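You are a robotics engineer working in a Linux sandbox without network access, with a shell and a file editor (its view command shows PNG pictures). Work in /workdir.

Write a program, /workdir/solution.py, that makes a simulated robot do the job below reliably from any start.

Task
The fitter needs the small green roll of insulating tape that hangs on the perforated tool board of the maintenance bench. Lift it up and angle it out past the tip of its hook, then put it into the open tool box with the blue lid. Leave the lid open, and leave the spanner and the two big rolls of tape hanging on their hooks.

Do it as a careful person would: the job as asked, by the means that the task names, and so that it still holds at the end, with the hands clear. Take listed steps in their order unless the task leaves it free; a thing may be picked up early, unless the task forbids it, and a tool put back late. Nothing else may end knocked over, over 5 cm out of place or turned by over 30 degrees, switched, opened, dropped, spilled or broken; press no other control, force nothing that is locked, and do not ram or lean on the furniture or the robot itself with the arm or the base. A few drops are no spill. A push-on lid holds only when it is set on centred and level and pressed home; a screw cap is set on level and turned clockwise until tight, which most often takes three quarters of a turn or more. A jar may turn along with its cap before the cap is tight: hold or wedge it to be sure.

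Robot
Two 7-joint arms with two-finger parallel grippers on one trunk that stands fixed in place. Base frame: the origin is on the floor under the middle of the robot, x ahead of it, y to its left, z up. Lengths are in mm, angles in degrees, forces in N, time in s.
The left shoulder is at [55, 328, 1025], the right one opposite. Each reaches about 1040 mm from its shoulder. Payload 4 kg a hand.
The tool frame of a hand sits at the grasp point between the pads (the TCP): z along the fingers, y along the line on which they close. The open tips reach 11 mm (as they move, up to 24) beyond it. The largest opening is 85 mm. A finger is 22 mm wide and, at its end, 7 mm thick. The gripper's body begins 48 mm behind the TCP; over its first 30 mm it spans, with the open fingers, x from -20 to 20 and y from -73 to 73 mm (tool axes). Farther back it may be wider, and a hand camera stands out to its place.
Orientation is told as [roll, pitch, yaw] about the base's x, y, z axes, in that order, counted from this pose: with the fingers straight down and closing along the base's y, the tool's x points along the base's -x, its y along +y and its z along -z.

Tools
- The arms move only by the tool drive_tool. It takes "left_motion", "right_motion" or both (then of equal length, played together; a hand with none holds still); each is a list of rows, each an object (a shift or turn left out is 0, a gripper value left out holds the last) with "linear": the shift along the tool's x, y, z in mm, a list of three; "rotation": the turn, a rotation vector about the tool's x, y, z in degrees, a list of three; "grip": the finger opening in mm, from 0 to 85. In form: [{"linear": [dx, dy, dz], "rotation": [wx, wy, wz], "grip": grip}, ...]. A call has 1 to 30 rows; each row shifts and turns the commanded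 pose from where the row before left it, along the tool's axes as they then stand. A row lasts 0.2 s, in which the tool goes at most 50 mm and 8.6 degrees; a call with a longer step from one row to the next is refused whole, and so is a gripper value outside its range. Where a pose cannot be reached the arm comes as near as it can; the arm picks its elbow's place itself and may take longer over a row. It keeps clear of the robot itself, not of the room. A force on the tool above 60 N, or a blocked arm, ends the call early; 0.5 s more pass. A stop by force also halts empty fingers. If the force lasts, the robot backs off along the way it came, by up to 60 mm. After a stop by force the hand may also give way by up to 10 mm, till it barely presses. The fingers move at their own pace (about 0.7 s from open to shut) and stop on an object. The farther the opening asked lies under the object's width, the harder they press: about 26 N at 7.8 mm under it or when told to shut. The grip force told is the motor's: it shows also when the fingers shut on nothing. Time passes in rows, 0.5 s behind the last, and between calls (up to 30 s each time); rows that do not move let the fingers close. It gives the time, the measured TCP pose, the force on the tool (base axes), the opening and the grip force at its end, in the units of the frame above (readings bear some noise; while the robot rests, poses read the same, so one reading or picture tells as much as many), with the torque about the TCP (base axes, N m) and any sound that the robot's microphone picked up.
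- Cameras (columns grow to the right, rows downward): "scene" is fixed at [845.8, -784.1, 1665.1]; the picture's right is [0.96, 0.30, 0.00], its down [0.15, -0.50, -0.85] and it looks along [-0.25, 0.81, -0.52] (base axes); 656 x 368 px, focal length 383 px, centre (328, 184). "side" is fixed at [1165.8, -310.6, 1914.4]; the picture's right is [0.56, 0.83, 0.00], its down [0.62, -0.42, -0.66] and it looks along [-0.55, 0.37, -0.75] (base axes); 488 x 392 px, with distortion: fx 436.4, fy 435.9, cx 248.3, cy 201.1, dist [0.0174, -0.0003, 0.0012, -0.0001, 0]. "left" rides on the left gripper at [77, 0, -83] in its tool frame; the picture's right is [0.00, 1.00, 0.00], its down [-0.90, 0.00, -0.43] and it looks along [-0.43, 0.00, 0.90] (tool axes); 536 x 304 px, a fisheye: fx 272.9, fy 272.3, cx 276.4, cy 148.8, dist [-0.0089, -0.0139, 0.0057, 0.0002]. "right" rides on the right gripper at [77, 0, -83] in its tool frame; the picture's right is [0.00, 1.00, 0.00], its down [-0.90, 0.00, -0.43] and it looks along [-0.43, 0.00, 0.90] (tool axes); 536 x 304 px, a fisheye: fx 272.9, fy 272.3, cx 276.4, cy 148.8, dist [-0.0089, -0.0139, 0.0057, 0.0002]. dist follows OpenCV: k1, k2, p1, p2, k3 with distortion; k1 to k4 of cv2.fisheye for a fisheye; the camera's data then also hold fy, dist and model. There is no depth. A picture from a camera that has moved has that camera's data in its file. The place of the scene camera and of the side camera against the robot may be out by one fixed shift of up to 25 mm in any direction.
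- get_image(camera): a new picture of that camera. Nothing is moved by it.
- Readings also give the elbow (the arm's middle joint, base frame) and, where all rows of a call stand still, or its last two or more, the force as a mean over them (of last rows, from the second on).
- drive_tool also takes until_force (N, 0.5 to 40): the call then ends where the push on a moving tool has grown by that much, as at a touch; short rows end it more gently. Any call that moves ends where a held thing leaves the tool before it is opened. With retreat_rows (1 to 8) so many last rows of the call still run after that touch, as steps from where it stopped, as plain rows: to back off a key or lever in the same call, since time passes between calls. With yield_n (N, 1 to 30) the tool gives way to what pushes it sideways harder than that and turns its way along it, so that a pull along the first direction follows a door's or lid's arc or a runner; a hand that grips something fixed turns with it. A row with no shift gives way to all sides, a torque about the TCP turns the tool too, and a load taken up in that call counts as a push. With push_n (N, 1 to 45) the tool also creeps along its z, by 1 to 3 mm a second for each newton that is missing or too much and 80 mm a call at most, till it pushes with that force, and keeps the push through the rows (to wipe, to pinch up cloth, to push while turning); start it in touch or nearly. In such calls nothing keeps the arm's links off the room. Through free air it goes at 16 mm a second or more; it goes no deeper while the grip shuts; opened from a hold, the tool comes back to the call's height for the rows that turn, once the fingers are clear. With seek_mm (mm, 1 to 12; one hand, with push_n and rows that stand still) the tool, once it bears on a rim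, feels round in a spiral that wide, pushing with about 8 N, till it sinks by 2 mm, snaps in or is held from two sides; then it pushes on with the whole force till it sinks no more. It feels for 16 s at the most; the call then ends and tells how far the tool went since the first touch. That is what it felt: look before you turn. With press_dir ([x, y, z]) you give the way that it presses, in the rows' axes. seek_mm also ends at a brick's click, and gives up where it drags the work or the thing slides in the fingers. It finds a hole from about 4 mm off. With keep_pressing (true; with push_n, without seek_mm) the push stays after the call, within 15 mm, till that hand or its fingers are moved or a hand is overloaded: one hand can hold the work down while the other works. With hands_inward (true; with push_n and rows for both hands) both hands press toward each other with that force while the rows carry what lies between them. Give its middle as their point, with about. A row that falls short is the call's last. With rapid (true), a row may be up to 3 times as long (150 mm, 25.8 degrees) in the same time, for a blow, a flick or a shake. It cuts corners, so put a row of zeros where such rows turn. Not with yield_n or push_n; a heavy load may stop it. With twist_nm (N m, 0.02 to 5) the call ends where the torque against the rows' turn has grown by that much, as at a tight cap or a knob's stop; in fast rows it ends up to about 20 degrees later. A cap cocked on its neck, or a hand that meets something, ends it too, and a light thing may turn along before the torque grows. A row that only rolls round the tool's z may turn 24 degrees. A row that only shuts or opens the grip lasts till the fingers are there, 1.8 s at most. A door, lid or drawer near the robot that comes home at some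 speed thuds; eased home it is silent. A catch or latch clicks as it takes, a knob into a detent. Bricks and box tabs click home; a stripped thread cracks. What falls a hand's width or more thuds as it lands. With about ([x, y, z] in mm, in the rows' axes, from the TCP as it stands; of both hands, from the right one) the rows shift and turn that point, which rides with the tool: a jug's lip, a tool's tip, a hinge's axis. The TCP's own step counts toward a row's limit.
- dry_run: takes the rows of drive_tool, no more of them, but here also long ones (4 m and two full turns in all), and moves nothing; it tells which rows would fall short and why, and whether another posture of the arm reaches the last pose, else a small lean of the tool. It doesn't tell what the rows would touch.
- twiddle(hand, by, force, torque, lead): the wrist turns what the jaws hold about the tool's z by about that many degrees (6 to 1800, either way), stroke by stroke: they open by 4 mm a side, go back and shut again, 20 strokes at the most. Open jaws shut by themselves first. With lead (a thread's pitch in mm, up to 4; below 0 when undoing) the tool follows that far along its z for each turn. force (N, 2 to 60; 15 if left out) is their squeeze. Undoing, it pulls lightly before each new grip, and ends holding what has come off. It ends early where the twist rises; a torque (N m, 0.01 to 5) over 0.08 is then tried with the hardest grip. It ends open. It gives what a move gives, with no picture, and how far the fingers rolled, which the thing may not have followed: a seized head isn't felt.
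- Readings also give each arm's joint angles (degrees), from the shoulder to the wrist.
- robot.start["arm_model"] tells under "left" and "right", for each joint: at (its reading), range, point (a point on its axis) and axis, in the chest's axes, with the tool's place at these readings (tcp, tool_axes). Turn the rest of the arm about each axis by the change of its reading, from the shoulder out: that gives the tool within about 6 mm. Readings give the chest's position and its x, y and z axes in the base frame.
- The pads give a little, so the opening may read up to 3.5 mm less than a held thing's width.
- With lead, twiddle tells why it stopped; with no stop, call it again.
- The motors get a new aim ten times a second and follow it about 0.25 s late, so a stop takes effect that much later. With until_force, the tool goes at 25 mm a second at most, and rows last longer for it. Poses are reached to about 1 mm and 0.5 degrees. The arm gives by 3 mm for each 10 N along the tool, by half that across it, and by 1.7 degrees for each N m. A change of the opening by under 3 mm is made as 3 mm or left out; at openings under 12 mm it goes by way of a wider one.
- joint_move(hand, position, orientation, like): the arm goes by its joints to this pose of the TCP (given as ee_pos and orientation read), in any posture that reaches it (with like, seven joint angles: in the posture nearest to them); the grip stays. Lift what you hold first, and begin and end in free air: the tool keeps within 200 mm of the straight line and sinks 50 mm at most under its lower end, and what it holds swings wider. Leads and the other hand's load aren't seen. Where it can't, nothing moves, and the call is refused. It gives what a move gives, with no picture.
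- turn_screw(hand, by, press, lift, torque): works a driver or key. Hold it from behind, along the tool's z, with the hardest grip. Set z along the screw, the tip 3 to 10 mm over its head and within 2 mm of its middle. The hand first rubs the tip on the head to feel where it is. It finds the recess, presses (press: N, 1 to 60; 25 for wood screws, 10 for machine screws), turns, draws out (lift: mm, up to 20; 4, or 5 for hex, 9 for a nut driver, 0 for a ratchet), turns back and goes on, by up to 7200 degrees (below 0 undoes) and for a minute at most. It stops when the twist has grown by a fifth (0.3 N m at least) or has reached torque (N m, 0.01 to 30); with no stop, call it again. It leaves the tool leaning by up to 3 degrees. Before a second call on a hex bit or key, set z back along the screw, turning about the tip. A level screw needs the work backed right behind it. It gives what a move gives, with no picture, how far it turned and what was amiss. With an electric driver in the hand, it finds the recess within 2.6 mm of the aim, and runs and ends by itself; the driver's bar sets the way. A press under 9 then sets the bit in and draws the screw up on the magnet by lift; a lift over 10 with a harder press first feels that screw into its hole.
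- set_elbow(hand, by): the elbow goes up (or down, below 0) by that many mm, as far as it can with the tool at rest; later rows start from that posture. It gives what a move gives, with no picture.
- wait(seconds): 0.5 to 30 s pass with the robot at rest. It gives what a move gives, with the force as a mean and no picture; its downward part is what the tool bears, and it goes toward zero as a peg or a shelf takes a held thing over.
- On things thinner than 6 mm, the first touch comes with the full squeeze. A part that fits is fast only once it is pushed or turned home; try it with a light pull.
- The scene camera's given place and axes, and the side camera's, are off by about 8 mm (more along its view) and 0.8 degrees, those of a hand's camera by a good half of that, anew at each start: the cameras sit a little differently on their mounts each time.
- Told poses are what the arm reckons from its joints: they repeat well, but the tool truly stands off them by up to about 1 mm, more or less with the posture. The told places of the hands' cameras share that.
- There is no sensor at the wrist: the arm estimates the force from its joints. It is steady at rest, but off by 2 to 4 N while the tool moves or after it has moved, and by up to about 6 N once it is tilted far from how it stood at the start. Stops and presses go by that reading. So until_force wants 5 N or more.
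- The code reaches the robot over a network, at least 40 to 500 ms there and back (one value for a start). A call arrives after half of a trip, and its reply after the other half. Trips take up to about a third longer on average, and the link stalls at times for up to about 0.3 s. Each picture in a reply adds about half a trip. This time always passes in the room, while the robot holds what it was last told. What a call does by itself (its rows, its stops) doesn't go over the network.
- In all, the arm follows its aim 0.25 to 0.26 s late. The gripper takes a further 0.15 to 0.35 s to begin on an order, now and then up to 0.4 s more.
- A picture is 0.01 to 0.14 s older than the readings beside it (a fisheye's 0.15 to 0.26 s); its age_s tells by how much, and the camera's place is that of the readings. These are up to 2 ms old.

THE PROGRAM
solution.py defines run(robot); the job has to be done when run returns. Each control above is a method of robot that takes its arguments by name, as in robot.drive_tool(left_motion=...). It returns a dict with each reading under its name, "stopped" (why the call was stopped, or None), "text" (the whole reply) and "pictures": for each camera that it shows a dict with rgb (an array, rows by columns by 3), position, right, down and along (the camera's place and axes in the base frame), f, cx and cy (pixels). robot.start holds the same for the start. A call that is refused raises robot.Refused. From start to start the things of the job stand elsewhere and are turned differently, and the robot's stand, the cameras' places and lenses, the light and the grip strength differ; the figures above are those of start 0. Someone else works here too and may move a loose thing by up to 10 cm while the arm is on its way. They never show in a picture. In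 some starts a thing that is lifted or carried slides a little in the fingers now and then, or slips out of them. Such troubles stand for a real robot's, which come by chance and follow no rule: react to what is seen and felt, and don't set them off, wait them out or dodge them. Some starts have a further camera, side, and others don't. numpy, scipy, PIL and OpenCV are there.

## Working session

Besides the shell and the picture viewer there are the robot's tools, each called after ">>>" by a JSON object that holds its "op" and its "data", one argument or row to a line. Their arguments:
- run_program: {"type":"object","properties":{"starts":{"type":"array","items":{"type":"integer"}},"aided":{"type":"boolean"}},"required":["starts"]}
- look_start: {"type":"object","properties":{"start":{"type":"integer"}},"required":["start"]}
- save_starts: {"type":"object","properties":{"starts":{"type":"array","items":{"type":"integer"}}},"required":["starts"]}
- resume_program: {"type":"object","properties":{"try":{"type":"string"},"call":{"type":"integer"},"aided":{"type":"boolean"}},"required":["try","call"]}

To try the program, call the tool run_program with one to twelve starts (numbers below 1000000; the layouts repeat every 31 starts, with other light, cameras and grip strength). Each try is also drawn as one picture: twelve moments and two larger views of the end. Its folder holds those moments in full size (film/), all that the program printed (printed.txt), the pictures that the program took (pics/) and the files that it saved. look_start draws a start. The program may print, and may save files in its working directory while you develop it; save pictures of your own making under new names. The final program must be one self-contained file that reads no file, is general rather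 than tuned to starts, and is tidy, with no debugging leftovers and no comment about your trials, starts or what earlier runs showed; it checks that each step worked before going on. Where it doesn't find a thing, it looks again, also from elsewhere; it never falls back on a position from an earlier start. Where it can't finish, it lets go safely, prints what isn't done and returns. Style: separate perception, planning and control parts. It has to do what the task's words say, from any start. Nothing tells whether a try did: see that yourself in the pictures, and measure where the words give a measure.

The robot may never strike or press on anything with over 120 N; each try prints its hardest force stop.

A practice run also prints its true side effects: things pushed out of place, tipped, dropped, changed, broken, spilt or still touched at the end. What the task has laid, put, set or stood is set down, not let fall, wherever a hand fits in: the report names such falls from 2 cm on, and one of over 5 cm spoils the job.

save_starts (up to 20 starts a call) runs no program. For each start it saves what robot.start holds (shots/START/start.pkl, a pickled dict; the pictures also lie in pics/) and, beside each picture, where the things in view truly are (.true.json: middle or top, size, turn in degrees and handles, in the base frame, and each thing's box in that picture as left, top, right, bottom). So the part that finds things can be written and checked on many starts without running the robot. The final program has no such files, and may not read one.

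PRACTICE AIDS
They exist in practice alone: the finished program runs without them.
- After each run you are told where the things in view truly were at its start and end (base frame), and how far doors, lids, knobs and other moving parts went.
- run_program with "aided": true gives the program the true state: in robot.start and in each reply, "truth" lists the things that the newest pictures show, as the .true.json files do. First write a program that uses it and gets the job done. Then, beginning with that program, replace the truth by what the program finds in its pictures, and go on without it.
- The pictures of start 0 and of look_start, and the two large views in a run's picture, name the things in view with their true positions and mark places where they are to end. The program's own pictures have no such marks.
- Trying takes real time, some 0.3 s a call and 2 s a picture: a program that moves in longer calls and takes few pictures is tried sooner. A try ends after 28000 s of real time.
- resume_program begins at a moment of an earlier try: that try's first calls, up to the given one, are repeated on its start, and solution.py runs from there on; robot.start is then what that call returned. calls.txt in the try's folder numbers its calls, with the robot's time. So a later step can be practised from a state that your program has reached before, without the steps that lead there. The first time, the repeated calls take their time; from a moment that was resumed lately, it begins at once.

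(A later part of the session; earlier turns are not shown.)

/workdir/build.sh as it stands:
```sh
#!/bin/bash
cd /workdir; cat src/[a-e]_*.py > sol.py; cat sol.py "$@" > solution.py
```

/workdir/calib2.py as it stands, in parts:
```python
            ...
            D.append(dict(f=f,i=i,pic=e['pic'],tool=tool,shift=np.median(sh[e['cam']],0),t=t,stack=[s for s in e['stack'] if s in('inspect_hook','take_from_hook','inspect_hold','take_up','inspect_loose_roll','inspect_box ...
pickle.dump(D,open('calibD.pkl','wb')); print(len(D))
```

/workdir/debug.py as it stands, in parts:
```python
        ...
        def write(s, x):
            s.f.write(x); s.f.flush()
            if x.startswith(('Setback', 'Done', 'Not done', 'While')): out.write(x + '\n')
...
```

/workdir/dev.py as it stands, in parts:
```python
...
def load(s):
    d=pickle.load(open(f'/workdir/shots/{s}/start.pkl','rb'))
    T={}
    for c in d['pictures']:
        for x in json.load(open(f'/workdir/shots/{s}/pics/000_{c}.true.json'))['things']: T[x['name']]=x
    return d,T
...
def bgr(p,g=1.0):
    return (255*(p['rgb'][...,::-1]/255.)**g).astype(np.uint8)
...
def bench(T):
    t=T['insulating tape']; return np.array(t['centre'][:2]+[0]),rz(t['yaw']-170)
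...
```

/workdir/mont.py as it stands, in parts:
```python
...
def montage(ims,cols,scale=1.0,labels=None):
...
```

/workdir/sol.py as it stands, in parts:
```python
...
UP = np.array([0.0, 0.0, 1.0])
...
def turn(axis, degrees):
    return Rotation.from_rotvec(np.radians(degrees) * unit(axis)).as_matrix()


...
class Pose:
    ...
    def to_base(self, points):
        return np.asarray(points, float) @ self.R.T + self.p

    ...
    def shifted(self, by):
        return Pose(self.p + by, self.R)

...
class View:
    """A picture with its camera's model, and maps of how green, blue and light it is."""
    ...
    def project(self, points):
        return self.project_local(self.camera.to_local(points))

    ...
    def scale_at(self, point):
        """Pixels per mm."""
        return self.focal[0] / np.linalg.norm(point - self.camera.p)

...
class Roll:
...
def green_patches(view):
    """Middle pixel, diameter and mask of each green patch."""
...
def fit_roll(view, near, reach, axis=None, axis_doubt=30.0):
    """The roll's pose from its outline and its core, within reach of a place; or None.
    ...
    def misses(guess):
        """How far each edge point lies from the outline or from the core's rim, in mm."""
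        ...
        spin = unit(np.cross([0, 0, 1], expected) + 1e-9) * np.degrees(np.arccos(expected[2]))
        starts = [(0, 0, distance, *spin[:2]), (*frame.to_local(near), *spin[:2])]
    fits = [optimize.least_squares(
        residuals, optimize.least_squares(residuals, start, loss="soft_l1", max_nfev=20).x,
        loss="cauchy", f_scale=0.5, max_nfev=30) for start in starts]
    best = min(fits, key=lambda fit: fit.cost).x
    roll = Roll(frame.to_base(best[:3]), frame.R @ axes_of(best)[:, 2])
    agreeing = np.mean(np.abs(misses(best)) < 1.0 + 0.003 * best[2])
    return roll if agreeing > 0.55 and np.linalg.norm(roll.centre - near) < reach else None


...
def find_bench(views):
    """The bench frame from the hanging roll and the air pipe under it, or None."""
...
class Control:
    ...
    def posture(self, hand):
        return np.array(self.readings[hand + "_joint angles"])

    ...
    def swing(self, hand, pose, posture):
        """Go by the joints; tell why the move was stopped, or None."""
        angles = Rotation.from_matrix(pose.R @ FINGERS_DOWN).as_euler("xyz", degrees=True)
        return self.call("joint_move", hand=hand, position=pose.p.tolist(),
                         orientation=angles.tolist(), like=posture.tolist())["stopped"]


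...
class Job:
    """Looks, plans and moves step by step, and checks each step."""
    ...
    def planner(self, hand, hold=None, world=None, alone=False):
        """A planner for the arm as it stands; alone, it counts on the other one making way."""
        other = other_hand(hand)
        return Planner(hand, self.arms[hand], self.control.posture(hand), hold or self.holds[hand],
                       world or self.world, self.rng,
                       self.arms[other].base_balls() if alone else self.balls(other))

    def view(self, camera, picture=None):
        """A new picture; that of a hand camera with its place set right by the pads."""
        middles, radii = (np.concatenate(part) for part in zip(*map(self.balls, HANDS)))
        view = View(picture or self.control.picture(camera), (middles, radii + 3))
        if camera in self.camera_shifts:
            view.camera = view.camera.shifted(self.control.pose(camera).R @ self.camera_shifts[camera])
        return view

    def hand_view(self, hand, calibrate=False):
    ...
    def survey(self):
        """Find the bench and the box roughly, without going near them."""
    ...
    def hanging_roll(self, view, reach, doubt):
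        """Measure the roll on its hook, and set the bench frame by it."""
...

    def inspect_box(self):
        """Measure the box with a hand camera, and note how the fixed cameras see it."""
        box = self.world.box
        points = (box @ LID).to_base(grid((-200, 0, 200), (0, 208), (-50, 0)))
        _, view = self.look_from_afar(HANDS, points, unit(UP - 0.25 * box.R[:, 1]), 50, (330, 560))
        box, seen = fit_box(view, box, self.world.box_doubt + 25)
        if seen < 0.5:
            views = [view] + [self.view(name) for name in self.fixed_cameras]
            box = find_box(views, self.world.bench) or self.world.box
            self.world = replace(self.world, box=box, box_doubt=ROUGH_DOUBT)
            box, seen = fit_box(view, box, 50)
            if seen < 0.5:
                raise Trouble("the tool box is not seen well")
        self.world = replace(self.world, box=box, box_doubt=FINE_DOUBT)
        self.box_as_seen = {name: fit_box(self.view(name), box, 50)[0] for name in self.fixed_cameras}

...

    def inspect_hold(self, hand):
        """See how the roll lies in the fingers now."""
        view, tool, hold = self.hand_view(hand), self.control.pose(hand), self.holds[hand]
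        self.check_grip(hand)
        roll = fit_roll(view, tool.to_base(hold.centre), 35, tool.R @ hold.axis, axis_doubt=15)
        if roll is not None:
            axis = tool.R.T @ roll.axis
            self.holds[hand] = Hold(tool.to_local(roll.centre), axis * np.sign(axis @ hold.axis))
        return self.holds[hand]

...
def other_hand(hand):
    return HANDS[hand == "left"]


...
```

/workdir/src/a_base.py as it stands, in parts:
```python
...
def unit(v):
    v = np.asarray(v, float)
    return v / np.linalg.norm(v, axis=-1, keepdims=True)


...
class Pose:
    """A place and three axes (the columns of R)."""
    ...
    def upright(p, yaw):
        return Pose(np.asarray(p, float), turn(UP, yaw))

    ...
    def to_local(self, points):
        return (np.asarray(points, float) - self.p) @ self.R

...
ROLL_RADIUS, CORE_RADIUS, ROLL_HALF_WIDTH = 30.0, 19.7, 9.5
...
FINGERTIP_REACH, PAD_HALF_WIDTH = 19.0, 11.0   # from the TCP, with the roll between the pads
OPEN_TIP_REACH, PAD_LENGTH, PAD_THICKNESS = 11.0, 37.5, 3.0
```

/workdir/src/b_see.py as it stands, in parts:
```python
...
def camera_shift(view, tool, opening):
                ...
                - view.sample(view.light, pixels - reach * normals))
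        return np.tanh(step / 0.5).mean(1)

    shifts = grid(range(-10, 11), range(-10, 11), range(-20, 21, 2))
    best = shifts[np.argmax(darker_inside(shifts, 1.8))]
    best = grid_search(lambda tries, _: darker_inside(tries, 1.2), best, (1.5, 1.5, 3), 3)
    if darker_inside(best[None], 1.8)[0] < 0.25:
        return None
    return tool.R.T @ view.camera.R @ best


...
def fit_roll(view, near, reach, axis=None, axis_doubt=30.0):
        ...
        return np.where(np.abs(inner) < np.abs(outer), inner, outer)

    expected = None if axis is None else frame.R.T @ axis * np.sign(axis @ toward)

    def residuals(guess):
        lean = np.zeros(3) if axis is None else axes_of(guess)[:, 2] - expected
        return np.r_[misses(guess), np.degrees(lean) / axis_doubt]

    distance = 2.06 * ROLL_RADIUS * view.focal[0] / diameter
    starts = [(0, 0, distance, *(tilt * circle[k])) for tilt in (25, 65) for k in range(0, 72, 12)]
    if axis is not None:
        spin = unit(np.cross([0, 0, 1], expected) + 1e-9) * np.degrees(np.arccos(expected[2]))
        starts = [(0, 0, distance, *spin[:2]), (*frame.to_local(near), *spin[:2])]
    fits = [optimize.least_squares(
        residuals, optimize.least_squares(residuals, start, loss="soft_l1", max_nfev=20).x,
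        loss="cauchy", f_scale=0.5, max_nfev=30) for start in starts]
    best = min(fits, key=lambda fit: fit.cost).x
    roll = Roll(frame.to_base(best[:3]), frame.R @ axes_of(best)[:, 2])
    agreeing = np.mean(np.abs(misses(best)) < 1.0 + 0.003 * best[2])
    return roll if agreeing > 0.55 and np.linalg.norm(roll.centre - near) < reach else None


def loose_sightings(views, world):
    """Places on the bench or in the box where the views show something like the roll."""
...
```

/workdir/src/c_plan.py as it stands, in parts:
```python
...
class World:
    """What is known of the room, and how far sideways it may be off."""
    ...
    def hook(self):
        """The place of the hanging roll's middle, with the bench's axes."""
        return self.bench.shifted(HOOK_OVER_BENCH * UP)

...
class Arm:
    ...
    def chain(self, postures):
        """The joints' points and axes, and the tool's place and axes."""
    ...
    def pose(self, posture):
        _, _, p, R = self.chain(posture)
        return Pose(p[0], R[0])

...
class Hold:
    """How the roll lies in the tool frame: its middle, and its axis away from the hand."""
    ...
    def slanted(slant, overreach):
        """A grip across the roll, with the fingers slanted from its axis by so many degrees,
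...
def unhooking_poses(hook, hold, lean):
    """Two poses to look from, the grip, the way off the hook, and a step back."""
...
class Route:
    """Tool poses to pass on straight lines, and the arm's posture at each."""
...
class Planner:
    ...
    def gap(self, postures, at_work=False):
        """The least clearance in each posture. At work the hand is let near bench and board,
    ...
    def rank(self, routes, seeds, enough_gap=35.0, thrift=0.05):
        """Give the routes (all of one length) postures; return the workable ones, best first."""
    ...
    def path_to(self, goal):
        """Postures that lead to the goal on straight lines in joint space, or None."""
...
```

View /workdir/view/log.png

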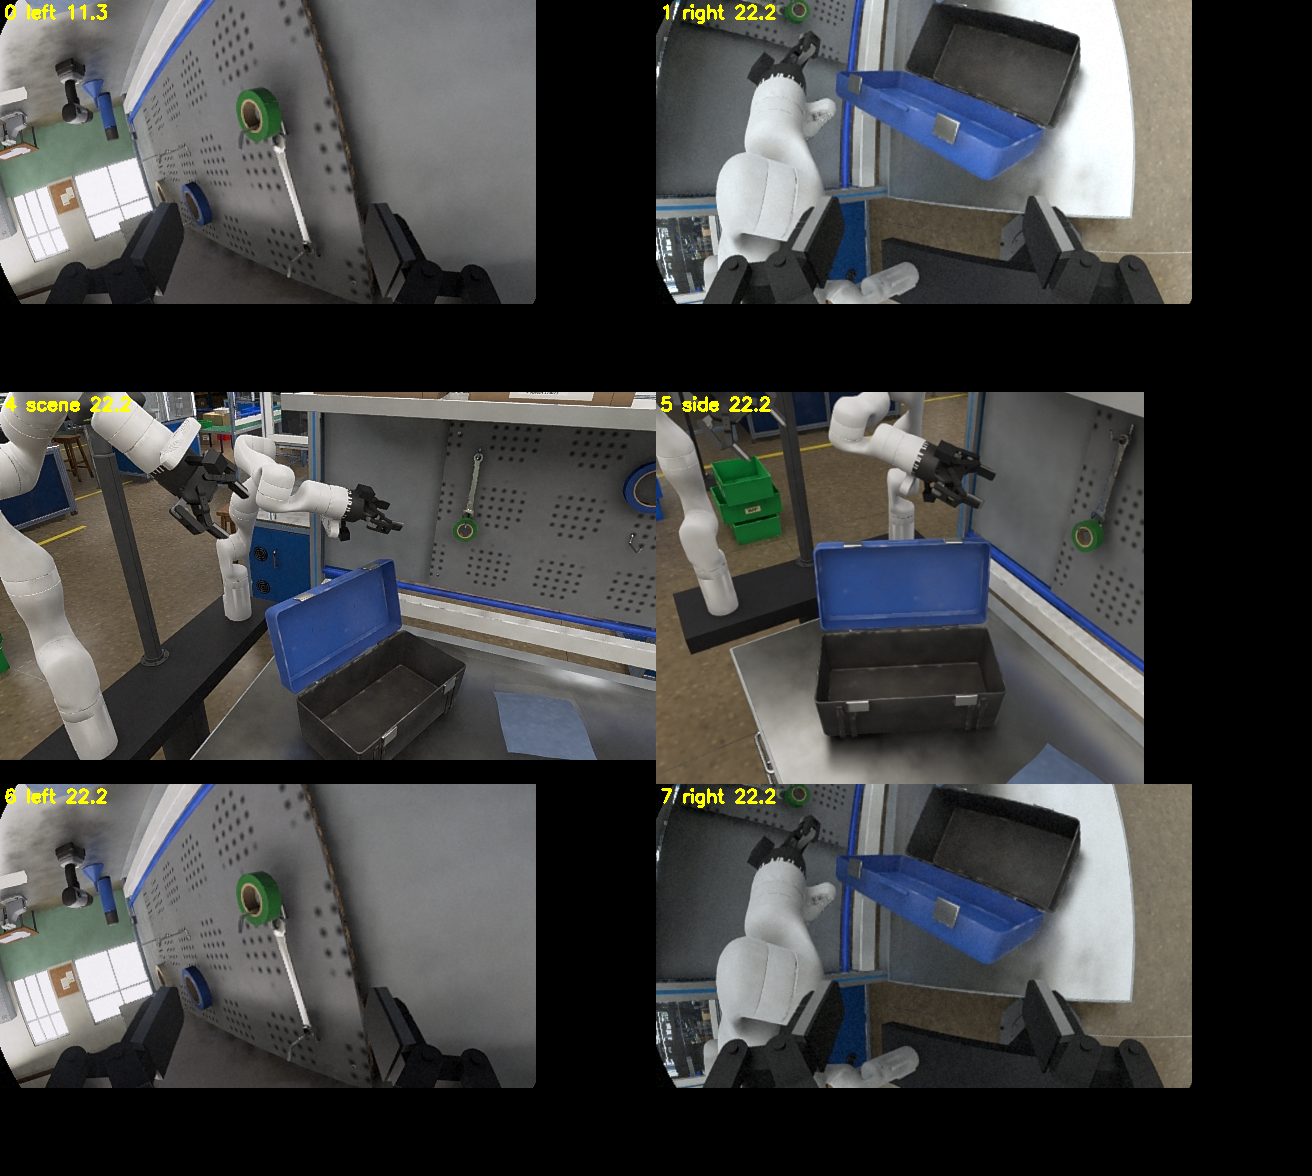

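```bash
cd /workdir; cat > t1.py <<'EOF'
import pickle, sol
from sol import *
np.set_printoptions(precision=1, suppress=True, linewidth=200)
L=pickle.load(open('runs/006_start4/log.pkl','rb')); st=pickle.load(open('shots/4/start.pkl','rb'))
b=find_bench([View(p) for p in st['pictures'].values()]); print(b.p,b.yaw)
v=View(L[0]['pic'])
print([(p,round(d)) for p,d,m in green_patches(v)])
for R,C in ((30,19.7),(31,20.35)):
    sol.ROLL_RADIUS,sol.CORE_RADIUS=R,C
    print(fit_roll(v,b.p+400*UP,110,b.R[:,1],4), fit_roll(v,np.array([832,320,1220.]),110,b.R[:,1],4))
EOF
OMP_NUM_THREADS=1 python3 t1.py
```

```text
[823.6 340.8 820. ] -0.9080346001476366
[(array([257.2, 114. ]), 54)]
Roll(centre=array([ 828.8,  314.8, 1222.9]), axis=array([ 0.,  1., -0.])) Roll(centre=array([ 828.8,  314.8, 1222.9]), axis=array([ 0.,  1., -0.]))
Roll(centre=array([ 835.3,  319.2, 1222.5]), axis=array([ 0.,  1., -0.])) Roll(centre=array([ 835.3,  319.2, 1222.5]), axis=array([ 0.,  1., -0.]))
```

```bash
cd /workdir; cat > t1.py <<'EOF'
import pickle, sol
from sol import *
np.set_printoptions(precision=1, suppress=True, linewidth=200)
L=pickle.load(open('runs/006_start4/log.pkl','rb')); st=pickle.load(open('shots/4/start.pkl','rb'))
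class R: start=st
j=Job(R); j.survey(); print(j.world.bench.p, j.world.box.p)
j.control.readings=L[0]['read']; j.control.settle=lambda:None; j.control.picture=lambda c:L[0]['pic']
v=j.hand_view('left',True); print(j.camera_shifts)
h=j.world.hook
print(fit_roll(v,h.p,110,h.R[:,1],4))
print(j.hanging_roll(v,110,5))
EOF
OMP_NUM_THREADS=1 python3 t1.py; head -20 runs/006_start4/calls.txt
```

```text
[823.6 340.8 820. ] [722.9 -32.7 820. ]
{'left': array([2.7, 2.4, 0.1])}
None
1 3.9 s joint_move
2 5.8 s joint_move
3 7.9 s joint_move
4 8.9 s joint_move
5 10.2 s joint_move
6 11.3 s wait
7 11.4 s get_image
8 13.9 s joint_move
9 15.7 s joint_move
10 21.1 s joint_move
11 22.2 s wait
12 22.3 s get_image
13 22.8 s get_image
14 23.1 s get_image
15 23.3 s get_image
16 23.4 s get_image
17 23.5 s get_image
18 23.6 s get_image
19 26.0 s joint_move
20 27.9 s joint_moveTraceback (most recent call last):
  File "/workdir/t1.py", line 11, in <module>
    print(j.hanging_roll(v,110,5))
          ~~~~~~~~~~~~~~^^^^^^^^^
  File "/workdir/sol.py", line 1193, in hanging_roll
    raise Trouble("the roll is not seen on its hook")
sol.Trouble: the roll is not seen on its hook
```

```bash
cd /workdir; sed -i 's/^ROLL_RADIUS, CORE_RADIUS, ROLL_HALF_WIDTH = .*/ROLL_RADIUS, CORE_RADIUS, ROLL_HALF_WIDTH = 31.0, 20.3, 9.5/' src/a_base.py; ./build.sh debug.py; cat > t2.py <<'EOF'
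import pickle, sys, sol, inspect
from sol import *
from dev import bgr, montage
np.set_printoptions(precision=1, suppress=True, linewidth=200)
src=inspect.getsource(fit_roll).replace("    return roll if agreeing","    DBG.update(ag=agreeing,m=misses(best),px=view.project(frame.to_base(rays*100)),roll=roll)\n    return roll if agreeing")
sol.DBG=DBG={}; exec(src,sol.__dict__)
D=pickle.load(open('calibD.pkl','rb')); ims=[];lab=[]
for d in D:
    if d['stack']=='inspect_box': continue
    v=View(d['pic']); v.camera=v.camera.shifted(d['tool'].R@(d['shift']-[1.8,0,1.2])); c=np.array(d['t']['centre'])
    hang=abs(c[2]-1220)<1 and d['stack']!='inspect_hold'
    DBG.clear(); r=sol.fit_roll(v,c,40,turn(UP,d['t']['yaw']-170)[:,1] if hang else None,4)
    if not DBG: continue
    p=v.project(c); w=int(42*v.scale_at(c)); M=np.array([[100/w,0,100-p[0]*100/w],[0,100/w,100-p[1]*100/w]])
    im=cv2.warpAffine(bgr(d['pic'],0.7),M,(200,200),flags=cv2.INTER_CUBIC)
    for q,m in zip(DBG['px'],DBG['m']): cv2.circle(im,tuple(np.round(M@[*q,1]).astype(int).tolist()),1,(0,0,255) if abs(m)>1.5 else (255,255,0),-1)
    ims.append(im); lab.append('%.2f %.0f'%(DBG['ag'],np.linalg.norm(DBG['roll'].centre-c)))
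o=np.argsort([float(l.split()[0]) for l in lab])[:30]
cv2.imwrite('view/log.png',montage([ims[i] for i in o],6,1,[lab[i] for i in o]))
EOF
OMP_NUM_THREADS=1 python3 t2.py
```

```text
(no output)
```

View /workdir/view/log.png

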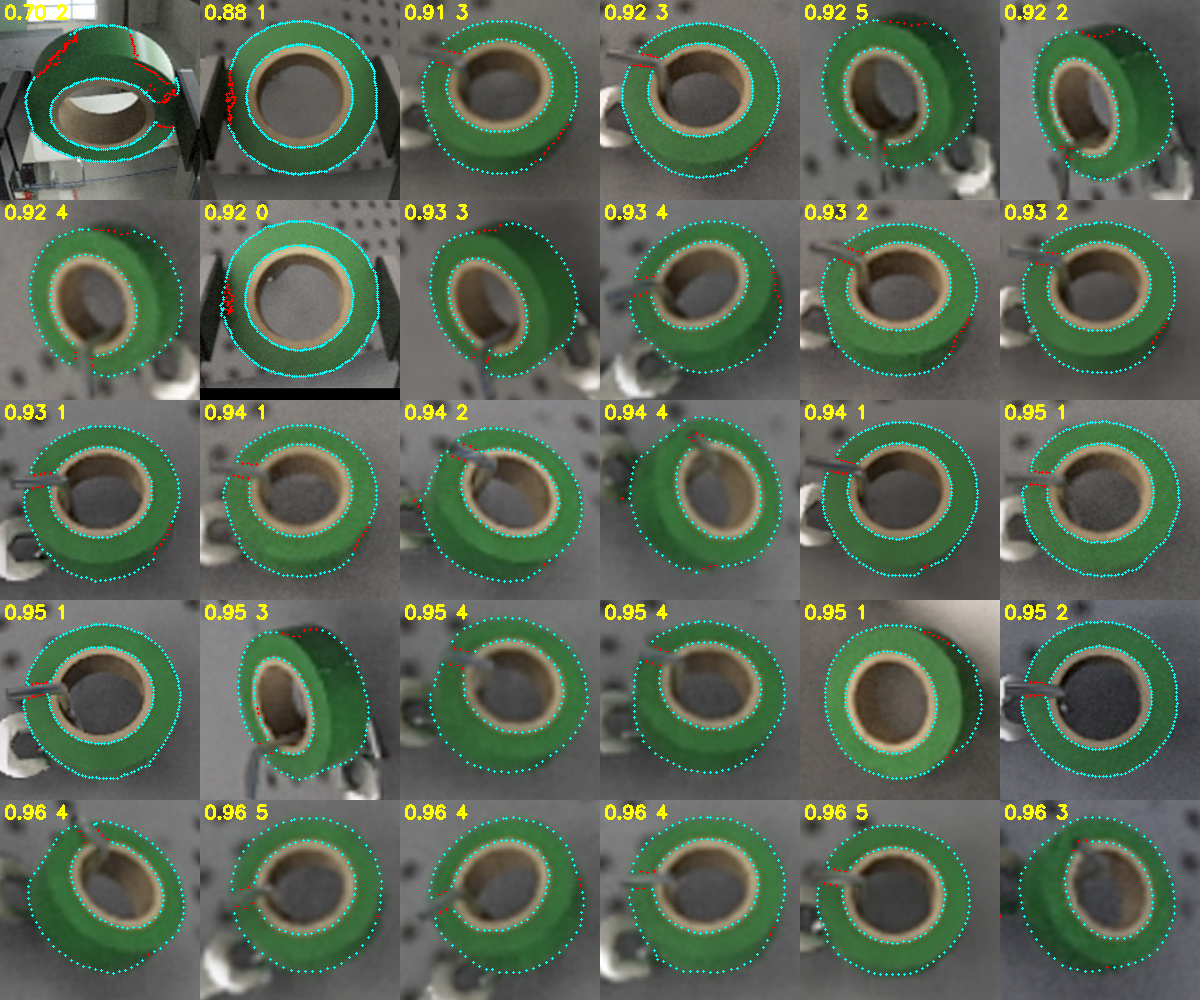

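```bash
cd /workdir; cat > t1.py <<'EOF'
import pickle, sol, inspect
from sol import *
np.set_printoptions(precision=2, suppress=True, linewidth=200)
src=inspect.getsource(fit_roll).replace("    return roll if agreeing","    DBG.update(ag=agreeing,fits=[(f.x,f.cost) for f in fits],starts=starts,roll=roll)\n    return roll if agreeing")
sol.DBG=DBG={}; exec(src,sol.__dict__)
L=pickle.load(open('runs/006_start4/log.pkl','rb')); st=pickle.load(open('shots/4/start.pkl','rb'))
class R: start=st
j=Job(R); j.survey()
j.control.readings=L[0]['read']; j.control.settle=lambda:None; j.control.picture=lambda c:L[0]['pic']
v=j.hand_view('left',True)
h=j.world.hook
for sol.ROLL_RADIUS,sol.CORE_RADIUS in ((30,19.7),(31,20.3)):
    print(sol.fit_roll(v,h.p,110,h.R[:,1],4)); print(DBG)
print([(p,round(d)) for p,d,m in green_patches(v)])
EOF
OMP_NUM_THREADS=1 python3 t1.py
```

```text
None
{'ag': np.float64(1.0), 'fits': [(array([  0.09,  -0.05, 317.79,  15.2 ,  52.06]), np.float64(9.605980364627039)), (array([  8.24, -20.2 ,  -1.46,  12.65,  53.05]), np.float64(7.055664478771482e-28))], 'starts': [(0, 0, np.float64(311.9353319304021), np.float64(12.648560450789372), np.float64(53.046630767004686)), (np.float64(20.605511988478405), np.float64(-6.169499960163784), np.float64(329.3560495560296), np.float64(12.648560450789372), np.float64(53.046630767004686))], 'roll': Roll(centre=array([ 555.66,  145.93, 1216.28]), axis=array([ 0.02,  1.  , -0.  ]))}
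None
{'ag': np.float64(1.0), 'fits': [(array([  0.03,  -0.08, 325.74,  15.39,  52.37]), np.float64(9.88970908893143)), (array([  4.1 , -21.72,   3.71,  12.65,  53.05]), np.float64(3.1449550607112805e-19))], 'starts': [(0, 0, np.float64(322.33317632808206), np.float64(12.648560450789372), np.float64(53.046630767004686)), (np.float64(20.605511988478405), np.float64(-6.169499960163784), np.float64(329.3560495560296), np.float64(12.648560450789372), np.float64(53.046630767004686))], 'roll': Roll(centre=array([ 561.88,  145.83, 1213.54]), axis=array([ 0.02,  1.  , -0.  ]))}
[(array([257.21, 113.99]), 54)]
```

```bash
cd /workdir; python3 - <<'EOF'
import re
p='src/b_see.py'; s=open(p).read()
old=s[s.index("    distance = 2.06 * ROLL_RADIUS"):s.index("    best = min(fits, key=lambda fit: fit.cost).x")]
new='''    distance = 2.06 * ROLL_RADIUS * view.focal[0] / diameter
    spins = [tilt * circle[k] for tilt in (25, 65) for k in range(0, 72, 12)]
    starts = [(0, 0, distance, *spin) for spin in spins]
    if axis is not None:
        spin = unit(np.cross([0, 0, 1], expected) + 1e-9) * np.degrees(np.arccos(expected[2]))
        starts = [(0, 0, distance, *spin[:2]),
                  np.clip([*frame.to_local(near), *spin[:2]], *limits(distance))]
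    fits = []
    for guess in starts:
        for loss, scale in (("soft_l1", 1.0), ("cauchy", 0.5)):
            fit = optimize.least_squares(residuals, guess, bounds=limits(distance), loss=loss,
                                         f_scale=scale, max_nfev=25)
            guess = fit.x
        fits.append(fit)
'''
new='''    distance = 2.06 * ROLL_RADIUS * view.focal[0] / diameter
    limits = (-30, -30, 0.65 * distance, -120, -120), (30, 30, 1.3 * distance, 120, 120)
    starts = [(0, 0, distance, *(tilt * circle[k])) for tilt in (25, 65) for k in range(0, 72, 12)]
    if axis is not None:
        spin = unit(np.cross([0, 0, 1], expected) + 1e-9) * np.degrees(np.arccos(expected[2]))
        starts = [(0, 0, distance, *spin[:2]), (*frame.to_local(near), *spin[:2])]

    def refined(guess, loss):
        return optimize.least_squares(residuals, np.clip(guess, *limits), bounds=limits,
                                      loss=loss, f_scale=0.6, max_nfev=25)

    fits = [refined(refined(start, "soft_l1").x, "cauchy") for start in starts]
'''
s=s.replace(old,new)
s=s.replace("    return tool.R.T @ view.camera.R @ best\n","    return tool.R.T @ view.camera.R @ best - PAD_BEVEL\n")
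open(p,'w').write(s)
p='src/a_base.py'; s=open(p).read()
s=s.replace("OPEN_TIP_REACH, PAD_LENGTH, PAD_THICKNESS = 11.0, 37.5, 3.0\n","OPEN_TIP_REACH, PAD_LENGTH, PAD_THICKNESS = 11.0, 37.5, 3.0\nPAD_BEVEL = np.array([2.0, 0.0, 1.5])          # how far the pads' outline lies inside these\n")
open(p,'w').write(s)
EOF
./build.sh debug.py; OMP_NUM_THREADS=1 python3 t1.py | cut -c1-200; OMP_NUM_THREADS=1 python3 calib3.py 31 20.3 2 0 1.5 | grep -v NONE
cat > feas.py <<'EOF'
import sys,time; sys.path.insert(0,'/workdir')
from dev import *; from sol import *
np.set_printoptions(precision=0,suppress=True,linewidth=200)
def setup(s,doubt=5):
    d,T=load(s);t=T['insulating tape'];b=T['tool box']
    class R: start=d
    j=Job(R); j.world=World(Pose.upright(t['centre'][:2]+[820],t['yaw']-170),Pose.upright(b['centre'][:2]+[820],b['yaw']),2.5*doubt,doubt)
    return j
def slant(h): return round(np.degrees(np.arccos(h.axis[2])))
EOF
cat > t3.py <<'EOF'
from feas import *
j=setup(0); P=j.planner('left',alone=True); hook=j.world.hook; print(hook.p, j.world.box.p, j.world.box.yaw)
for sl in (35,45,55,60,65):
  for rise in (-30,-15,0,15,30):
    hold=Hold.slanted(sl,9.5); lean=hook.R@[-np.cos(np.radians(rise)),0,np.sin(np.radians(rise))]
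    poses=unhooking_poses(hook,hold,lean)
    print(sl,rise,np.array([np.linalg.norm(p.to_base([0,0,-310])-P.arm.points[1]) for p in poses]), len(P.rank([Route('left',poses,hold,lean)],60)))
print(P.arm.low,P.arm.high,P.arm.points)
EOF
OMP_NUM_THREADS=1 python3 t3.py
```

```text
Roll(centre=array([ 826.26,  315.85, 1223.36]), axis=array([ 0.02,  1.  , -0.04]))
{'ag': np.float64(0.954954954954955), 'fits': [(array([  0.12,  -0.04, 318.04,  15.2 ,  52.11]), np.float64(11.473085789102809)), (array([ 12.4 ,  -2.18, 222.5 ,  11.53,  50.96]), np.float64(42.557746
Roll(centre=array([ 832.82,  320.3 , 1223.  ]), axis=array([ 0.01,  1.  , -0.04]))
{'ag': np.float64(0.9459459459459459), 'fits': [(array([  0.06,  -0.07, 325.97,  15.41,  52.41]), np.float64(11.82371398997489)), (array([ 12.57,  -2.22, 229.14,  11.59,  51.02]), np.float64(43.253196
[(array([257.21, 113.99]), 54)]
advance 2 [282.3   0.   -1.3  -0.8] [8.8 0.4 0.2 1.6]
advance 4 [309.6  -3.6   0.8  -0.2] [1.8 0.5 1.  0.3]
inspect_hold 19 [131.6  -0.1  -0.3  -0. ] [5.6 0.8 0.5 0.7]
inspect_hook 16 [357.4   1.7   1.2   1.3] [28.4  1.1  1.4  1.9]
inspect_loose_roll 3 [268.3   2.7  -1.   -0.3] [4.9 1.5 0.9 0.6]
inspect_loose_roll 2 [306.6   1.3  -6.4  -5.2] [1.3 1.9 6.6 5.4]
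take_from_hook 6 [198.3  -0.7   0.3   0.2] [4.9 1.1 0.6 0.3]
take_from_hook 6 [263.9  -0.2   0.8  -0.1] [4.6 1.  0.9 0.4]
take_up 4 [188.7   1.4  -4.5  -1.9] [2.  1.3 5.5 1.9]
take_up 4 [265.8   1.5  -5.6  -2.5] [2.7 1.1 5.8 2.2]
[ 932.  270. 1220.] [ 587. -128.  820.] -80.0
35 -30 [799. 794. 796. 797. 811. 829. 838. 846. 858. 859.] 0
35 -15 [787. 783. 786. 789. 802. 819. 828. 836. 849. 849.] 0
35 0 [793. 789. 791. 794. 807. 822. 831. 840. 853. 854.] 0
35 15 [818. 811. 809. 813. 825. 839. 848. 856. 869. 873.] 0
35 30 [859. 846. 839. 844. 855. 867. 875. 883. 896. 904.] 0
45 -30 [728. 733. 745. 747. 760. 777. 787. 794. 806. 799.] 0
45 -15 [711. 718. 733. 735. 748. 764. 773. 781. 794. 785.] 0
45 0 [719. 726. 739. 743. 755. 769. 778. 786. 799. 791.] 0
45 15 [753. 755. 763. 768. 779. 791. 799. 807. 820. 817.] 0
45 30 [807. 802. 802. 807. 817. 828. 835. 843. 856. 858.] 0
55 -30 [659. 676. 699. 700. 712. 729. 738. 745. 757. 740.] 0
55 -15 [636. 657. 684. 686. 698. 713. 721. 729. 741. 722.] 0
55 0 [648. 666. 691. 695. 706. 719. 727. 735. 747. 730.] 0
55 15 [691. 703. 721. 726. 735. 746. 753. 761. 774. 762.] 0
55 30 [759. 760. 768. 774. 782. 791. 797. 805. 817. 813.] 0
60 -30 [625. 648. 677. 678. 690. 706. 714. 721. 732. 711.] 0
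60 -15 [600. 627. 660. 663. 674. 688. 696. 703. 715. 691.] 0
60 0 [613. 638. 669. 673. 682. 694. 702. 710. 722. 700.] 23
60 15 [662. 678. 701. 706. 715. 724. 731. 739. 751. 735.] 0
60 30 [736. 741. 753. 759. 766. 773. 778. 786. 798. 791.] 0
65 -30 [593. 622. 657. 658. 669. 684. 692. 698. 709. 683.] 0
65 -15 [565. 599. 639. 641. 651. 664. 672. 679. 691. 661.] 0
65 0 [580. 611. 648. 652. 661. 672. 679. 686. 698. 671.] 20
65 15 [633. 655. 683. 689. 696. 704. 710. 718. 729. 709.] 10
65 30 [715. 723. 739. 745. 751. 756. 761. 769. 780. 770.] 0
[-175. -126. -175.    2. -175. -117. -175.] [175. 126. 175. 145. 175. 117. 175.] [[  60.  330.  897.]
 [  55.  328. 1025.]
 [  74.  253. 1221.]
 [ 103.  176. 1414.]
 [ 283.  280. 1430.]
 [ 373.  335. 1439.]
 [ 373.  335. 1271.]]
```

```bash
cd /workdir; cat > exp2.py <<'EOF'

import pickle
np.set_printoptions(precision=0, suppress=True, linewidth=200)
def run(robot):
    j=Job(robot); j.survey(); c=j.control; out=[]; f=open('full.txt','w')
    def go(h,q,depth=0):
        a=c.posture(h); arm=j.arms[h]
        try: st=c.swing(h,arm.pose(q),q); b=c.posture(h)
        except Trouble as t: st=str(t); b=None
        out.append((h,a,q,b,st,c.posture(other_hand(h))))
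        el=None if b is None else np.linalg.norm(arm.chain(b)[0][0,3]-arm.chain(q)[0][0,3])
        print(' '*depth,h[0],a,'->',q,'REFUSED '+st if b is None else 'dq %s elbow %.0f %s'%(b-q,el,st or ''),file=f,flush=True)
        if b is None and depth<3:
            return go(h,(a+q)/2,depth+1) and go(h,q,depth+1)
        return b is not None and el<50 and not st
    for k in range(22):
        h='right' if k%4<3 else 'left'; arm=j.arms[h]; P=j.planner(h)
        Q=j.rng.uniform(0.8*arm.low,0.8*arm.high,(4000,7)); Q[:,3]=j.rng.uniform(25,110,4000)
        _,_,p,R=arm.chain(Q); ok=(P.gap(Q)>75)&(p[:,0]>300)&(np.abs(p[:,1])<450)&(p[:,2]<1450)&(R[:,2,2]<0.2)
        if not ok.any(): continue
        stops=P.path_to(Q[ok][0]); print('goal',Q[ok][0],file=f)
        for s in stops or []:
            if not go(h,s): break
    pickle.dump(out,open('moves.pkl','wb'))
EOF
./build.sh exp2.py
```

```text
(no output)
```

>>> {"op": "run_program", "data": {
  "starts": [4],
  "aided": true
}}

```text
start 4: the program ran to its end; ended at 240 s after 81 calls; force stops 3, the hardest at 87 N; side effects: none; picture: runs/007_start4/film.png
truly, at the start (base frame, mm): insulating tape middle [832.0, 320.0, 1220.0], turned 170.0 degrees; tool box middle [725.0, -26.0, 881.0], turned 65.0 degrees; tool box lid middle [567.0, 49.0, 1037.0], turned to 105.0 degrees (shut 0.0, open 105.0); spanner middle [831.0, 340.0, 1330.0], turned -104.0 degrees
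truly, at the end (base frame, mm): insulating tape middle [832.0, 320.0, 1220.0], turned 170.0 degrees; tool box middle [725.0, -26.0, 881.0], turned 65.0 degrees; spanner middle [831.0, 340.0, 1330.0], turned -104.0 degrees; sealed drive belt carton middle [940.0, 255.0, 1615.0], turned 0.0 degrees; sealed sensor carton middle [600.0, 255.0, 1615.0], turned 1.0 degrees
truly, parts that move: tool box lid turns from 0 (shut) to 105 (open) degrees: 105 at the start, 105 to 105 on the way, 105 at the end; maintenance bench upper drawer slides from 0 (shut) to 416 (open) mm: 0 at the start, 0 to 0 on the way, 0 at the end
```

```bash
cd /workdir; d=$(ls -d runs/007*); cat $d/full.txt | sed 's/\. */ /g' | cut -c1-170
```

```text
goal [ 57 65 135 70 -21 90 133 ]
 r [-110 -22 -76 90 -22 95 -148 ] -> [-107 -17 -76 88 -20 93 -142 ] dq [-0 -1 1 0 -1 0 1 ] elbow 4 
 r [-108 -17 -75 88 -20 94 -142 ] -> [-36 17 13 79 -20 94 -27 ] dq [-1 -0 -1 0 0 -0 -0 ] elbow 1 
 r [-37 17 12 79 -20 94 -28 ] -> [ -1 33 57 74 -20 95 30 ] dq [-1 -0 -2 -0 1 -0 -1 ] elbow 5 
 r [ -2 33 55 74 -19 95 29 ] -> [ 35 50 102 69 -21 96 88 ] dq [ 1 -3 -5 0 4 -1 -3 ] elbow 20 
 r [ 35 48 97 69 -16 94 84 ] -> [ 52 60 125 69 -21 93 120 ] dq [  7 -15 -24 0 25 -4 -20 ] elbow 113 
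goal [  -3 9 2 93 -133 32 -85 ]
 r [ 59 46 101 69 4 89 100 ] -> [ 43 37 76 75 -30 75 53 ] dq [-1 -2 -4 -0 3 -1 -2 ] elbow 13 
 r [ 42 35 72 75 -27 73 51 ] -> [ 28 28 52 81 -65 60 7 ] dq [-2 -1 -3 -0 2 -1 -1 ] elbow 9 
 r [ 26 27 48 81 -63 59 7 ] -> [  -3 9 2 93 -133 32 -85 ] dq [ 2 -0 2 0 0 0 -1 ] elbow 2 
goal [-42 78 -86 62 -29 -4 -73 ]
 r [  -1 9 4 93 -133 32 -86 ] -> [-21 43 -41 77 -81 14 -79 ] dq [ 0 -0 1 0 -2 0 1 ] elbow 2 
 r [-21 43 -40 78 -83 14 -78 ] -> [-42 78 -86 62 -29 -4 -73 ] dq [-0 0 -0 -0 -1 0 1 ] elbow 2 
goal [ 59 45 57 50 -92 45 -25 ]
 l [-13 22 -43 70 15 94 154 ] -> [ 28 24 -26 64 -7 93 119 ] dq [ 0 0 0 -0 0 0 -0 ] elbow 2 
 l [ 29 24 -26 63 -7 93 119 ] -> [ 46 32 -10 66 -20 95 92 ] dq [-1 0 -3 0 1 -0 -1 ] elbow 5 
 l [ 45 32 -13 66 -19 95 91 ] -> [ 50 38 -8 62 -26 96 79 ] dq [-1 0 -2 0 1 -1 -1 ] elbow 5 
 l [ 49 38 -10 62 -25 95 78 ] -> [ 64 39 6 53 -25 63 61 ] dq [-1 0 -4 -0 3 -0 -2 ] elbow 7 
 l [ 62 39 3 53 -22 63 60 ] -> [ 59 33 17 45 -34 50 37 ] dq [-1 -0 -2 -0 2 -0 -1 ] elbow 4 
 l [ 58 33 15 44 -31 50 36 ] -> [ 59 45 57 50 -92 45 -25 ] dq [-2 -1 -5 -1 4 -2 -0 ] elbow 11 
goal [ 115 -99 53 95 -110 -85 -65 ]
 r [-42 78 -86 62 -30 -4 -72 ] -> [-35 39 -65 50 -33 0 -81 ] dq [-0 -0 0 0 -8 0 7 ] elbow 1 
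 r [-35 39 -65 50 -41 1 -74 ] -> [-31 36 -60 51 -36 -4 -82 ] dq [-0 0 -2 0 -6 -1 7 ] elbow 4 
 r [-32 36 -62 51 -42 -5 -75 ] -> [  5 2 -32 62 -54 -24 -78 ] dq [-2 0 -2 -0 -1 -0 1 ] elbow 0 
 r [  4 2 -34 62 -55 -25 -76 ] -> [ 42 -32 -4 73 -73 -45 -73 ] dq [100 3 2 0 59 -45 47 ] elbow 322 
goal [ 84 -12 84 94 -41 93 -98 ]
 r [142 -28 -1 73 -14 -90 -26 ] -> [126 -28 18 75 -18 -50 -41 ] dq [-4 0 -0 0 -1 1 -3 ] elbow 14 
 r [122 -28 18 75 -19 -50 -44 ] -> [110 -29 38 77 -23 -11 -56 ] dq [ 1 -1 0 0 -2 -0 3 ] elbow 7 
 r [111 -29 38 77 -25 -11 -53 ] -> [ 94 -29 57 79 -28 29 -71 ] dq [ 0 -0 0 -0 -1 0 1 ] elbow 1 
 r [ 94 -29 57 79 -28 29 -70 ] -> [ 78 -29 76 81 -32 68 -86 ] dq [-0 0 1 -0 -1 0 1 ] elbow 3 
 r [ 78 -29 77 80 -33 69 -85 ] -> [ 74 -26 89 90 -38 101 -91 ] dq [ 0 -0 -0 0 0 -0 -0 ] elbow 1 
 r [ 74 -26 89 90 -38 100 -91 ] -> [ 84 -12 84 94 -41 93 -98 ] dq [-0 1 1 0 -1 1 1 ] elbow 7 
goal [ -23 79 -75 46 134 -16 -107 ]
 r [ 84 -11 85 94 -42 93 -97 ] -> [ 91 -18 81 71 -35 98 -97 ] dq [-0 0 1 -0 -1 0 1 ] elbow 2 
 r [ 91 -17 82 71 -35 98 -97 ] -> [  68 -15 62 65 -17 76 -100 ] dq [-3 1 -1 0 -3 0 2 ] elbow 9 
 r [ 64 -14 62 65 -20 76 -98 ] -> [  37 -8 41 64 2 48 -103 ] dq [ 0 0 -0 0 1 -0 -1 ] elbow 0 
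 r [  37 -8 41 64 3 48 -104 ] -> [   5 17 14 57 28 37 -114 ] dq [-0 -0 -0 0 0 -0 -0 ] elbow 0 
 r [   5 17 14 57 28 37 -115 ] -> [ -26 42 -13 50 53 26 -125 ] dq [-1 0 -1 0 1 0 -0 ] elbow 3 
 r [ -27 43 -14 50 55 27 -125 ] -> [ -25 61 -44 48 94 5 -116 ] dq [ 1 -1 2 0 0 -1 -3 ] elbow 6 
 r [ -24 60 -41 48 94 4 -118 ] -> [ -23 79 -75 46 134 -16 -107 ] dq [  0 -2 5 0 -10 -2 5 ] elbow 11 
goal [  55 33 9 36 -46 67 -124 ]
 l [ 58 44 52 50 -88 43 -25 ] -> [  55 33 9 36 -46 67 -124 ] dq [-0 -0 -1 0 1 -0 -0 ] elbow 1 
goal [ 112 -34 71 64 -118 -55 86 ]
 r [ -23 77 -70 46 124 -18 -102 ] -> [-40 38 -58 40 110 -29 -78 ] dq [ 0 -1 2 -0 -2 -1 -0 ] elbow 4 
 r [-39 37 -56 40 108 -30 -78 ] -> [-36 18 -50 42 99 -37 -68 ] dq [ 1 -1 3 0 -2 -1 -0 ] elbow 6 
 r [-35 18 -47 43 97 -38 -69 ] -> [  2 -8 -9 42 48 -39 -33 ] dq [-0 0 0 -0 0 -0 -0 ] elbow 1 
 r [  2 -8 -9 42 48 -39 -34 ] -> [ 30 -15 11 48 6 -43 -3 ] dq [-0 0 0 0 0 0 -0 ] elbow 0 
 r [ 30 -14 12 48 6 -43 -4 ] -> [ 57 -21 31 53 -35 -47 27 ] dq [-3 1 -0 0 -2 1 -2 ] elbow 10 
 r [ 54 -20 31 53 -37 -46 24 ] -> [ 84 -27 51 59 -77 -51 56 ] dq [-2 1 1 1 -2 2 -1 ] elbow 9 
 r [ 82 -26 52 59 -78 -49 55 ] -> [ 112 -34 71 64 -118 -55 86 ] dq [ 1 -1 -1 0 2 -1 -1 ] elbow 6 
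goal [-47 65 -84 77 61 79 41 ]
 r [ 112 -34 70 64 -116 -56 85 ] -> [ 73 -21 32 59 -83 -34 78 ] dq [-2 1 -0 0 -1 1 -1 ] elbow 7 
 r [ 71 -21 32 59 -84 -33 77 ] -> [ 34 -8 -6 53 -51 -11 71 ] dq [-3 0 -2 -0 -1 0 0 ] elbow 3 
 r [ 31 -8 -8 52 -52 -11 71 ] -> [ -5 5 -45 47 -18 12 63 ] dq [-1 0 -2 0 -0 -0 0 ] elbow 1 
 r [ -6 5 -46 47 -18 11 64 ] -> [-43 18 -83 41 14 34 56 ] dq [ 0 -0 1 -0 -2 -0 1 ] elbow 3 
 r [-43 17 -82 41 13 34 57 ] -> [-52 36 -83 59 55 62 66 ] dq [ 0 -1 2 0 -3 -1 1 ] elbow 8 
 r [-52 35 -81 59 52 61 68 ] -> [-47 65 -84 77 61 79 41 ] dq [ 0 -2 3 -0 -3 -2 1 ] elbow 14 
goal [112 -79 81 100 20 13 -89 ]
 r [-47 63 -80 77 58 76 42 ] -> [-51 19 -23 89 41 45 -17 ] dq [-1 0 -1 -0 -0 0 0 ] elbow 1 
 r [-51 19 -24 89 41 45 -17 ] -> [-37 11 -12 84 40 46 -25 ] dq [-1 0 -1 -0 0 0 -0 ] elbow 1 
 r [-38 11 -13 84 40 47 -26 ] -> [ -4 -7 13 71 37 46 -44 ] dq [-2 0 -1 -0 -1 0 1 ] elbow 2 
 r [ -6 -7 12 71 36 47 -43 ] -> [ 54 -43 47 86 28 29 -66 ] REFUSED joint_move was refused: it found no way there; nothing moved
  r [ -6 -7 12 71 36 47 -43 ] -> [ 24 -25 29 78 32 38 -55 ] dq [-2 0 -0 0 -3 -1 2 ] elbow 6 
  r [ 22 -25 29 79 29 37 -53 ] -> [ 54 -43 47 86 28 29 -66 ] dq [-1 0 1 0 -3 -0 3 ] elbow 5 
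 r [ 53 -42 48 86 25 29 -63 ] -> [ 83 -61 64 93 24 21 -78 ] dq [-0 1 1 0 -2 -1 2 ] elbow 5 
 r [ 83 -60 64 94 22 20 -76 ] -> [112 -79 81 100 20 13 -89 ] dq [-0 1 1 0 -4 -0 3 ] elbow 5 
goal [-113 -66 -54 61 -116 51 97 ]
goal [ -21 87 -88 38 -116 -22 119 ]
 r [112 -78 81 100 16 12 -86 ] -> [ 88 -59 46 85 -1 5 -40 ] dq [-0 -0 0 0 -2 -0 2 ] elbow 1 
 r [ 88 -59 46 85 -2 5 -38 ] -> [ 63 -41 10 69 -17 -2 6 ] dq [-0 -0 -0 0 1 -0 -1 ] elbow 2 
 r [ 63 -41 10 70 -16 -2 5 ] -> [ 39 -22 -25 54 -34 -10 52 ] dq [ 0 -0 0 0 3 -0 -3 ] elbow 1 
 r [ 39 -22 -25 54 -31 -10 49 ] -> [ 14 -4 -60 38 -50 -17 97 ] dq [-2 -1 0 0 1 1 -3 ] elbow 5 
 r [ 12 -4 -60 38 -50 -16 94 ] -> [ -8 12 -81 31 -70 -22 92 ] dq [-1 -5 3 1 -3 1 -2 ] elbow 35 stopped (right hand): the force on the tool passed its limit at 60 N (the r
goal [ -28 87 -129 84 -16 -79 88 ]
 r [ -9 8 -78 33 -73 -20 91 ] -> [-34 26 -96 33 -47 -59 100 ] dq [ 14 -17 9 1 -23 44 -8 ] elbow 128 stopped (right hand): the arm was blocked (hand on something outside);
goal [ 137 -42 90 40 58 56 -115 ]
 r [-20 8 -87 34 -70 -16 92 ] -> [ 19 -4 -42 36 -38 2 41 ] dq [-24 8 -24 -2 -16 -17 27 ] elbow 55 stopped (right hand): the arm was blocked (hand on something outside); t
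goal [  33 39 6 42 91 -70 -130 ]
 l [  55 33 8 36 -45 67 -124 ] -> [  49 34 7 37 -11 33 -125 ] dq [ 1 -0 2 0 -1 0 1 ] elbow 2 
 l [  50 34 9 38 -13 33 -125 ] -> [  44 36 7 39 23 -1 -127 ] dq [-1 -0 -1 0 -9 0 10 ] elbow 2 
 l [  43 36 5 39 13 -1 -117 ] -> [  38 38 6 40 57 -36 -128 ] dq [-0 0 -1 -0 1 0 -0 ] elbow 2 
 l [  38 38 5 40 57 -35 -129 ] -> [  33 39 6 42 91 -70 -130 ] dq [ 0 -0 1 0 -1 -0 1 ] elbow 2 
goal [-12 58 -38 67 2 -30 -10 ]
 r [ -4 5 -66 34 -54 -16 68 ] -> [-25 40 -45 31 -26 -19 25 ] dq [ 19 -34 -11 3 -21 7 23 ] elbow 248 stopped (right hand): the force on the tool passed its limit at 87 N (
goal [-61 75 -67 77 -27 73 59 ]
 r [ -7 6 -56 34 -47 -12 48 ] -> [-23 22 -44 41 -48 8 50 ] dq [ 15 -16 -13 -9 -1 -19 3 ] elbow 117 stopped (right hand): the force on the tool passed its limit at 69 N (t
goal [ 106 -68 15 68 -137 -92 58 ]
 r [ -7 6 -57 32 -49 -11 53 ] -> [ 21 -12 -39 41 -71 -31 54 ] dq [-0 -0 0 0 -0 0 -0 ] elbow 1 
 r [ 21 -12 -39 42 -71 -31 54 ] -> [ 49 -31 -21 50 -93 -51 55 ] dq [-0 -0 0 0 -1 0 0 ] elbow 2 
 r [ 49 -31 -21 50 -94 -51 56 ] -> [  78 -49 -3 59 -115 -72 57 ] dq [ 1 -0 -1 0 1 -0 -1 ] elbow 5 
 r [  79 -50 -4 60 -114 -72 56 ] -> [ 106 -68 15 68 -137 -92 58 ] dq [ 0 -0 -0 0 0 -0 -0 ] elbow 3 
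goal [ 45 38 39 61 -39 -10 79 ]
 l [  34 39 7 42 90 -70 -130 ] -> [ 39 39 21 51 33 -44 -37 ] dq [-1 0 -3 -0 1 0 1 ] elbow 5 
 l [ 37 39 18 50 34 -43 -36 ] -> [ 44 38 35 59 -24 -17 55 ] dq [ 0 0 1 -0 1 1 -2 ] elbow 3 
 l [ 44 38 37 59 -23 -16 53 ] -> [ 45 38 39 61 -39 -10 79 ] dq [ 1 0 1 -0 1 0 -2 ] elbow 4 
goal [-13 47 -35 61 -70 -23 107 ]
 r [ 106 -68 15 68 -136 -92 58 ] -> [  65 -30 -0 64 -114 -69 72 ] dq [-0 0 -0 -0 -0 -0 0 ] elbow 0 
 r [  65 -30 -0 64 -114 -69 72 ] -> [ 24 8 -15 59 -92 -46 86 ] dq [ 0 -0 0 0 0 0 -0 ] elbow 1 
 r [ 24 8 -14 60 -92 -46 86 ] -> [-13 47 -35 61 -70 -23 107 ] dq [ 1 -1 4 1 1 1 -3 ] elbow 9 
goal [ -86 68 -134 104 6 68 -89 ]
 r [-12 46 -31 62 -69 -21 104 ] -> [-30 52 -57 72 -50 1 56 ] dq [-0 0 -1 0 -7 -1 7 ] elbow 3 
 r [-31 52 -58 73 -57 0 63 ] -> [-49 57 -83 83 -32 23 8 ] dq [-0 -0 0 0 -1 -0 1 ] elbow 1 
 r [-49 57 -83 83 -32 23 8 ] -> [ -86 68 -134 104 6 68 -89 ] dq [-31 -43 37 -0 -49 26 62 ] elbow 340 
```

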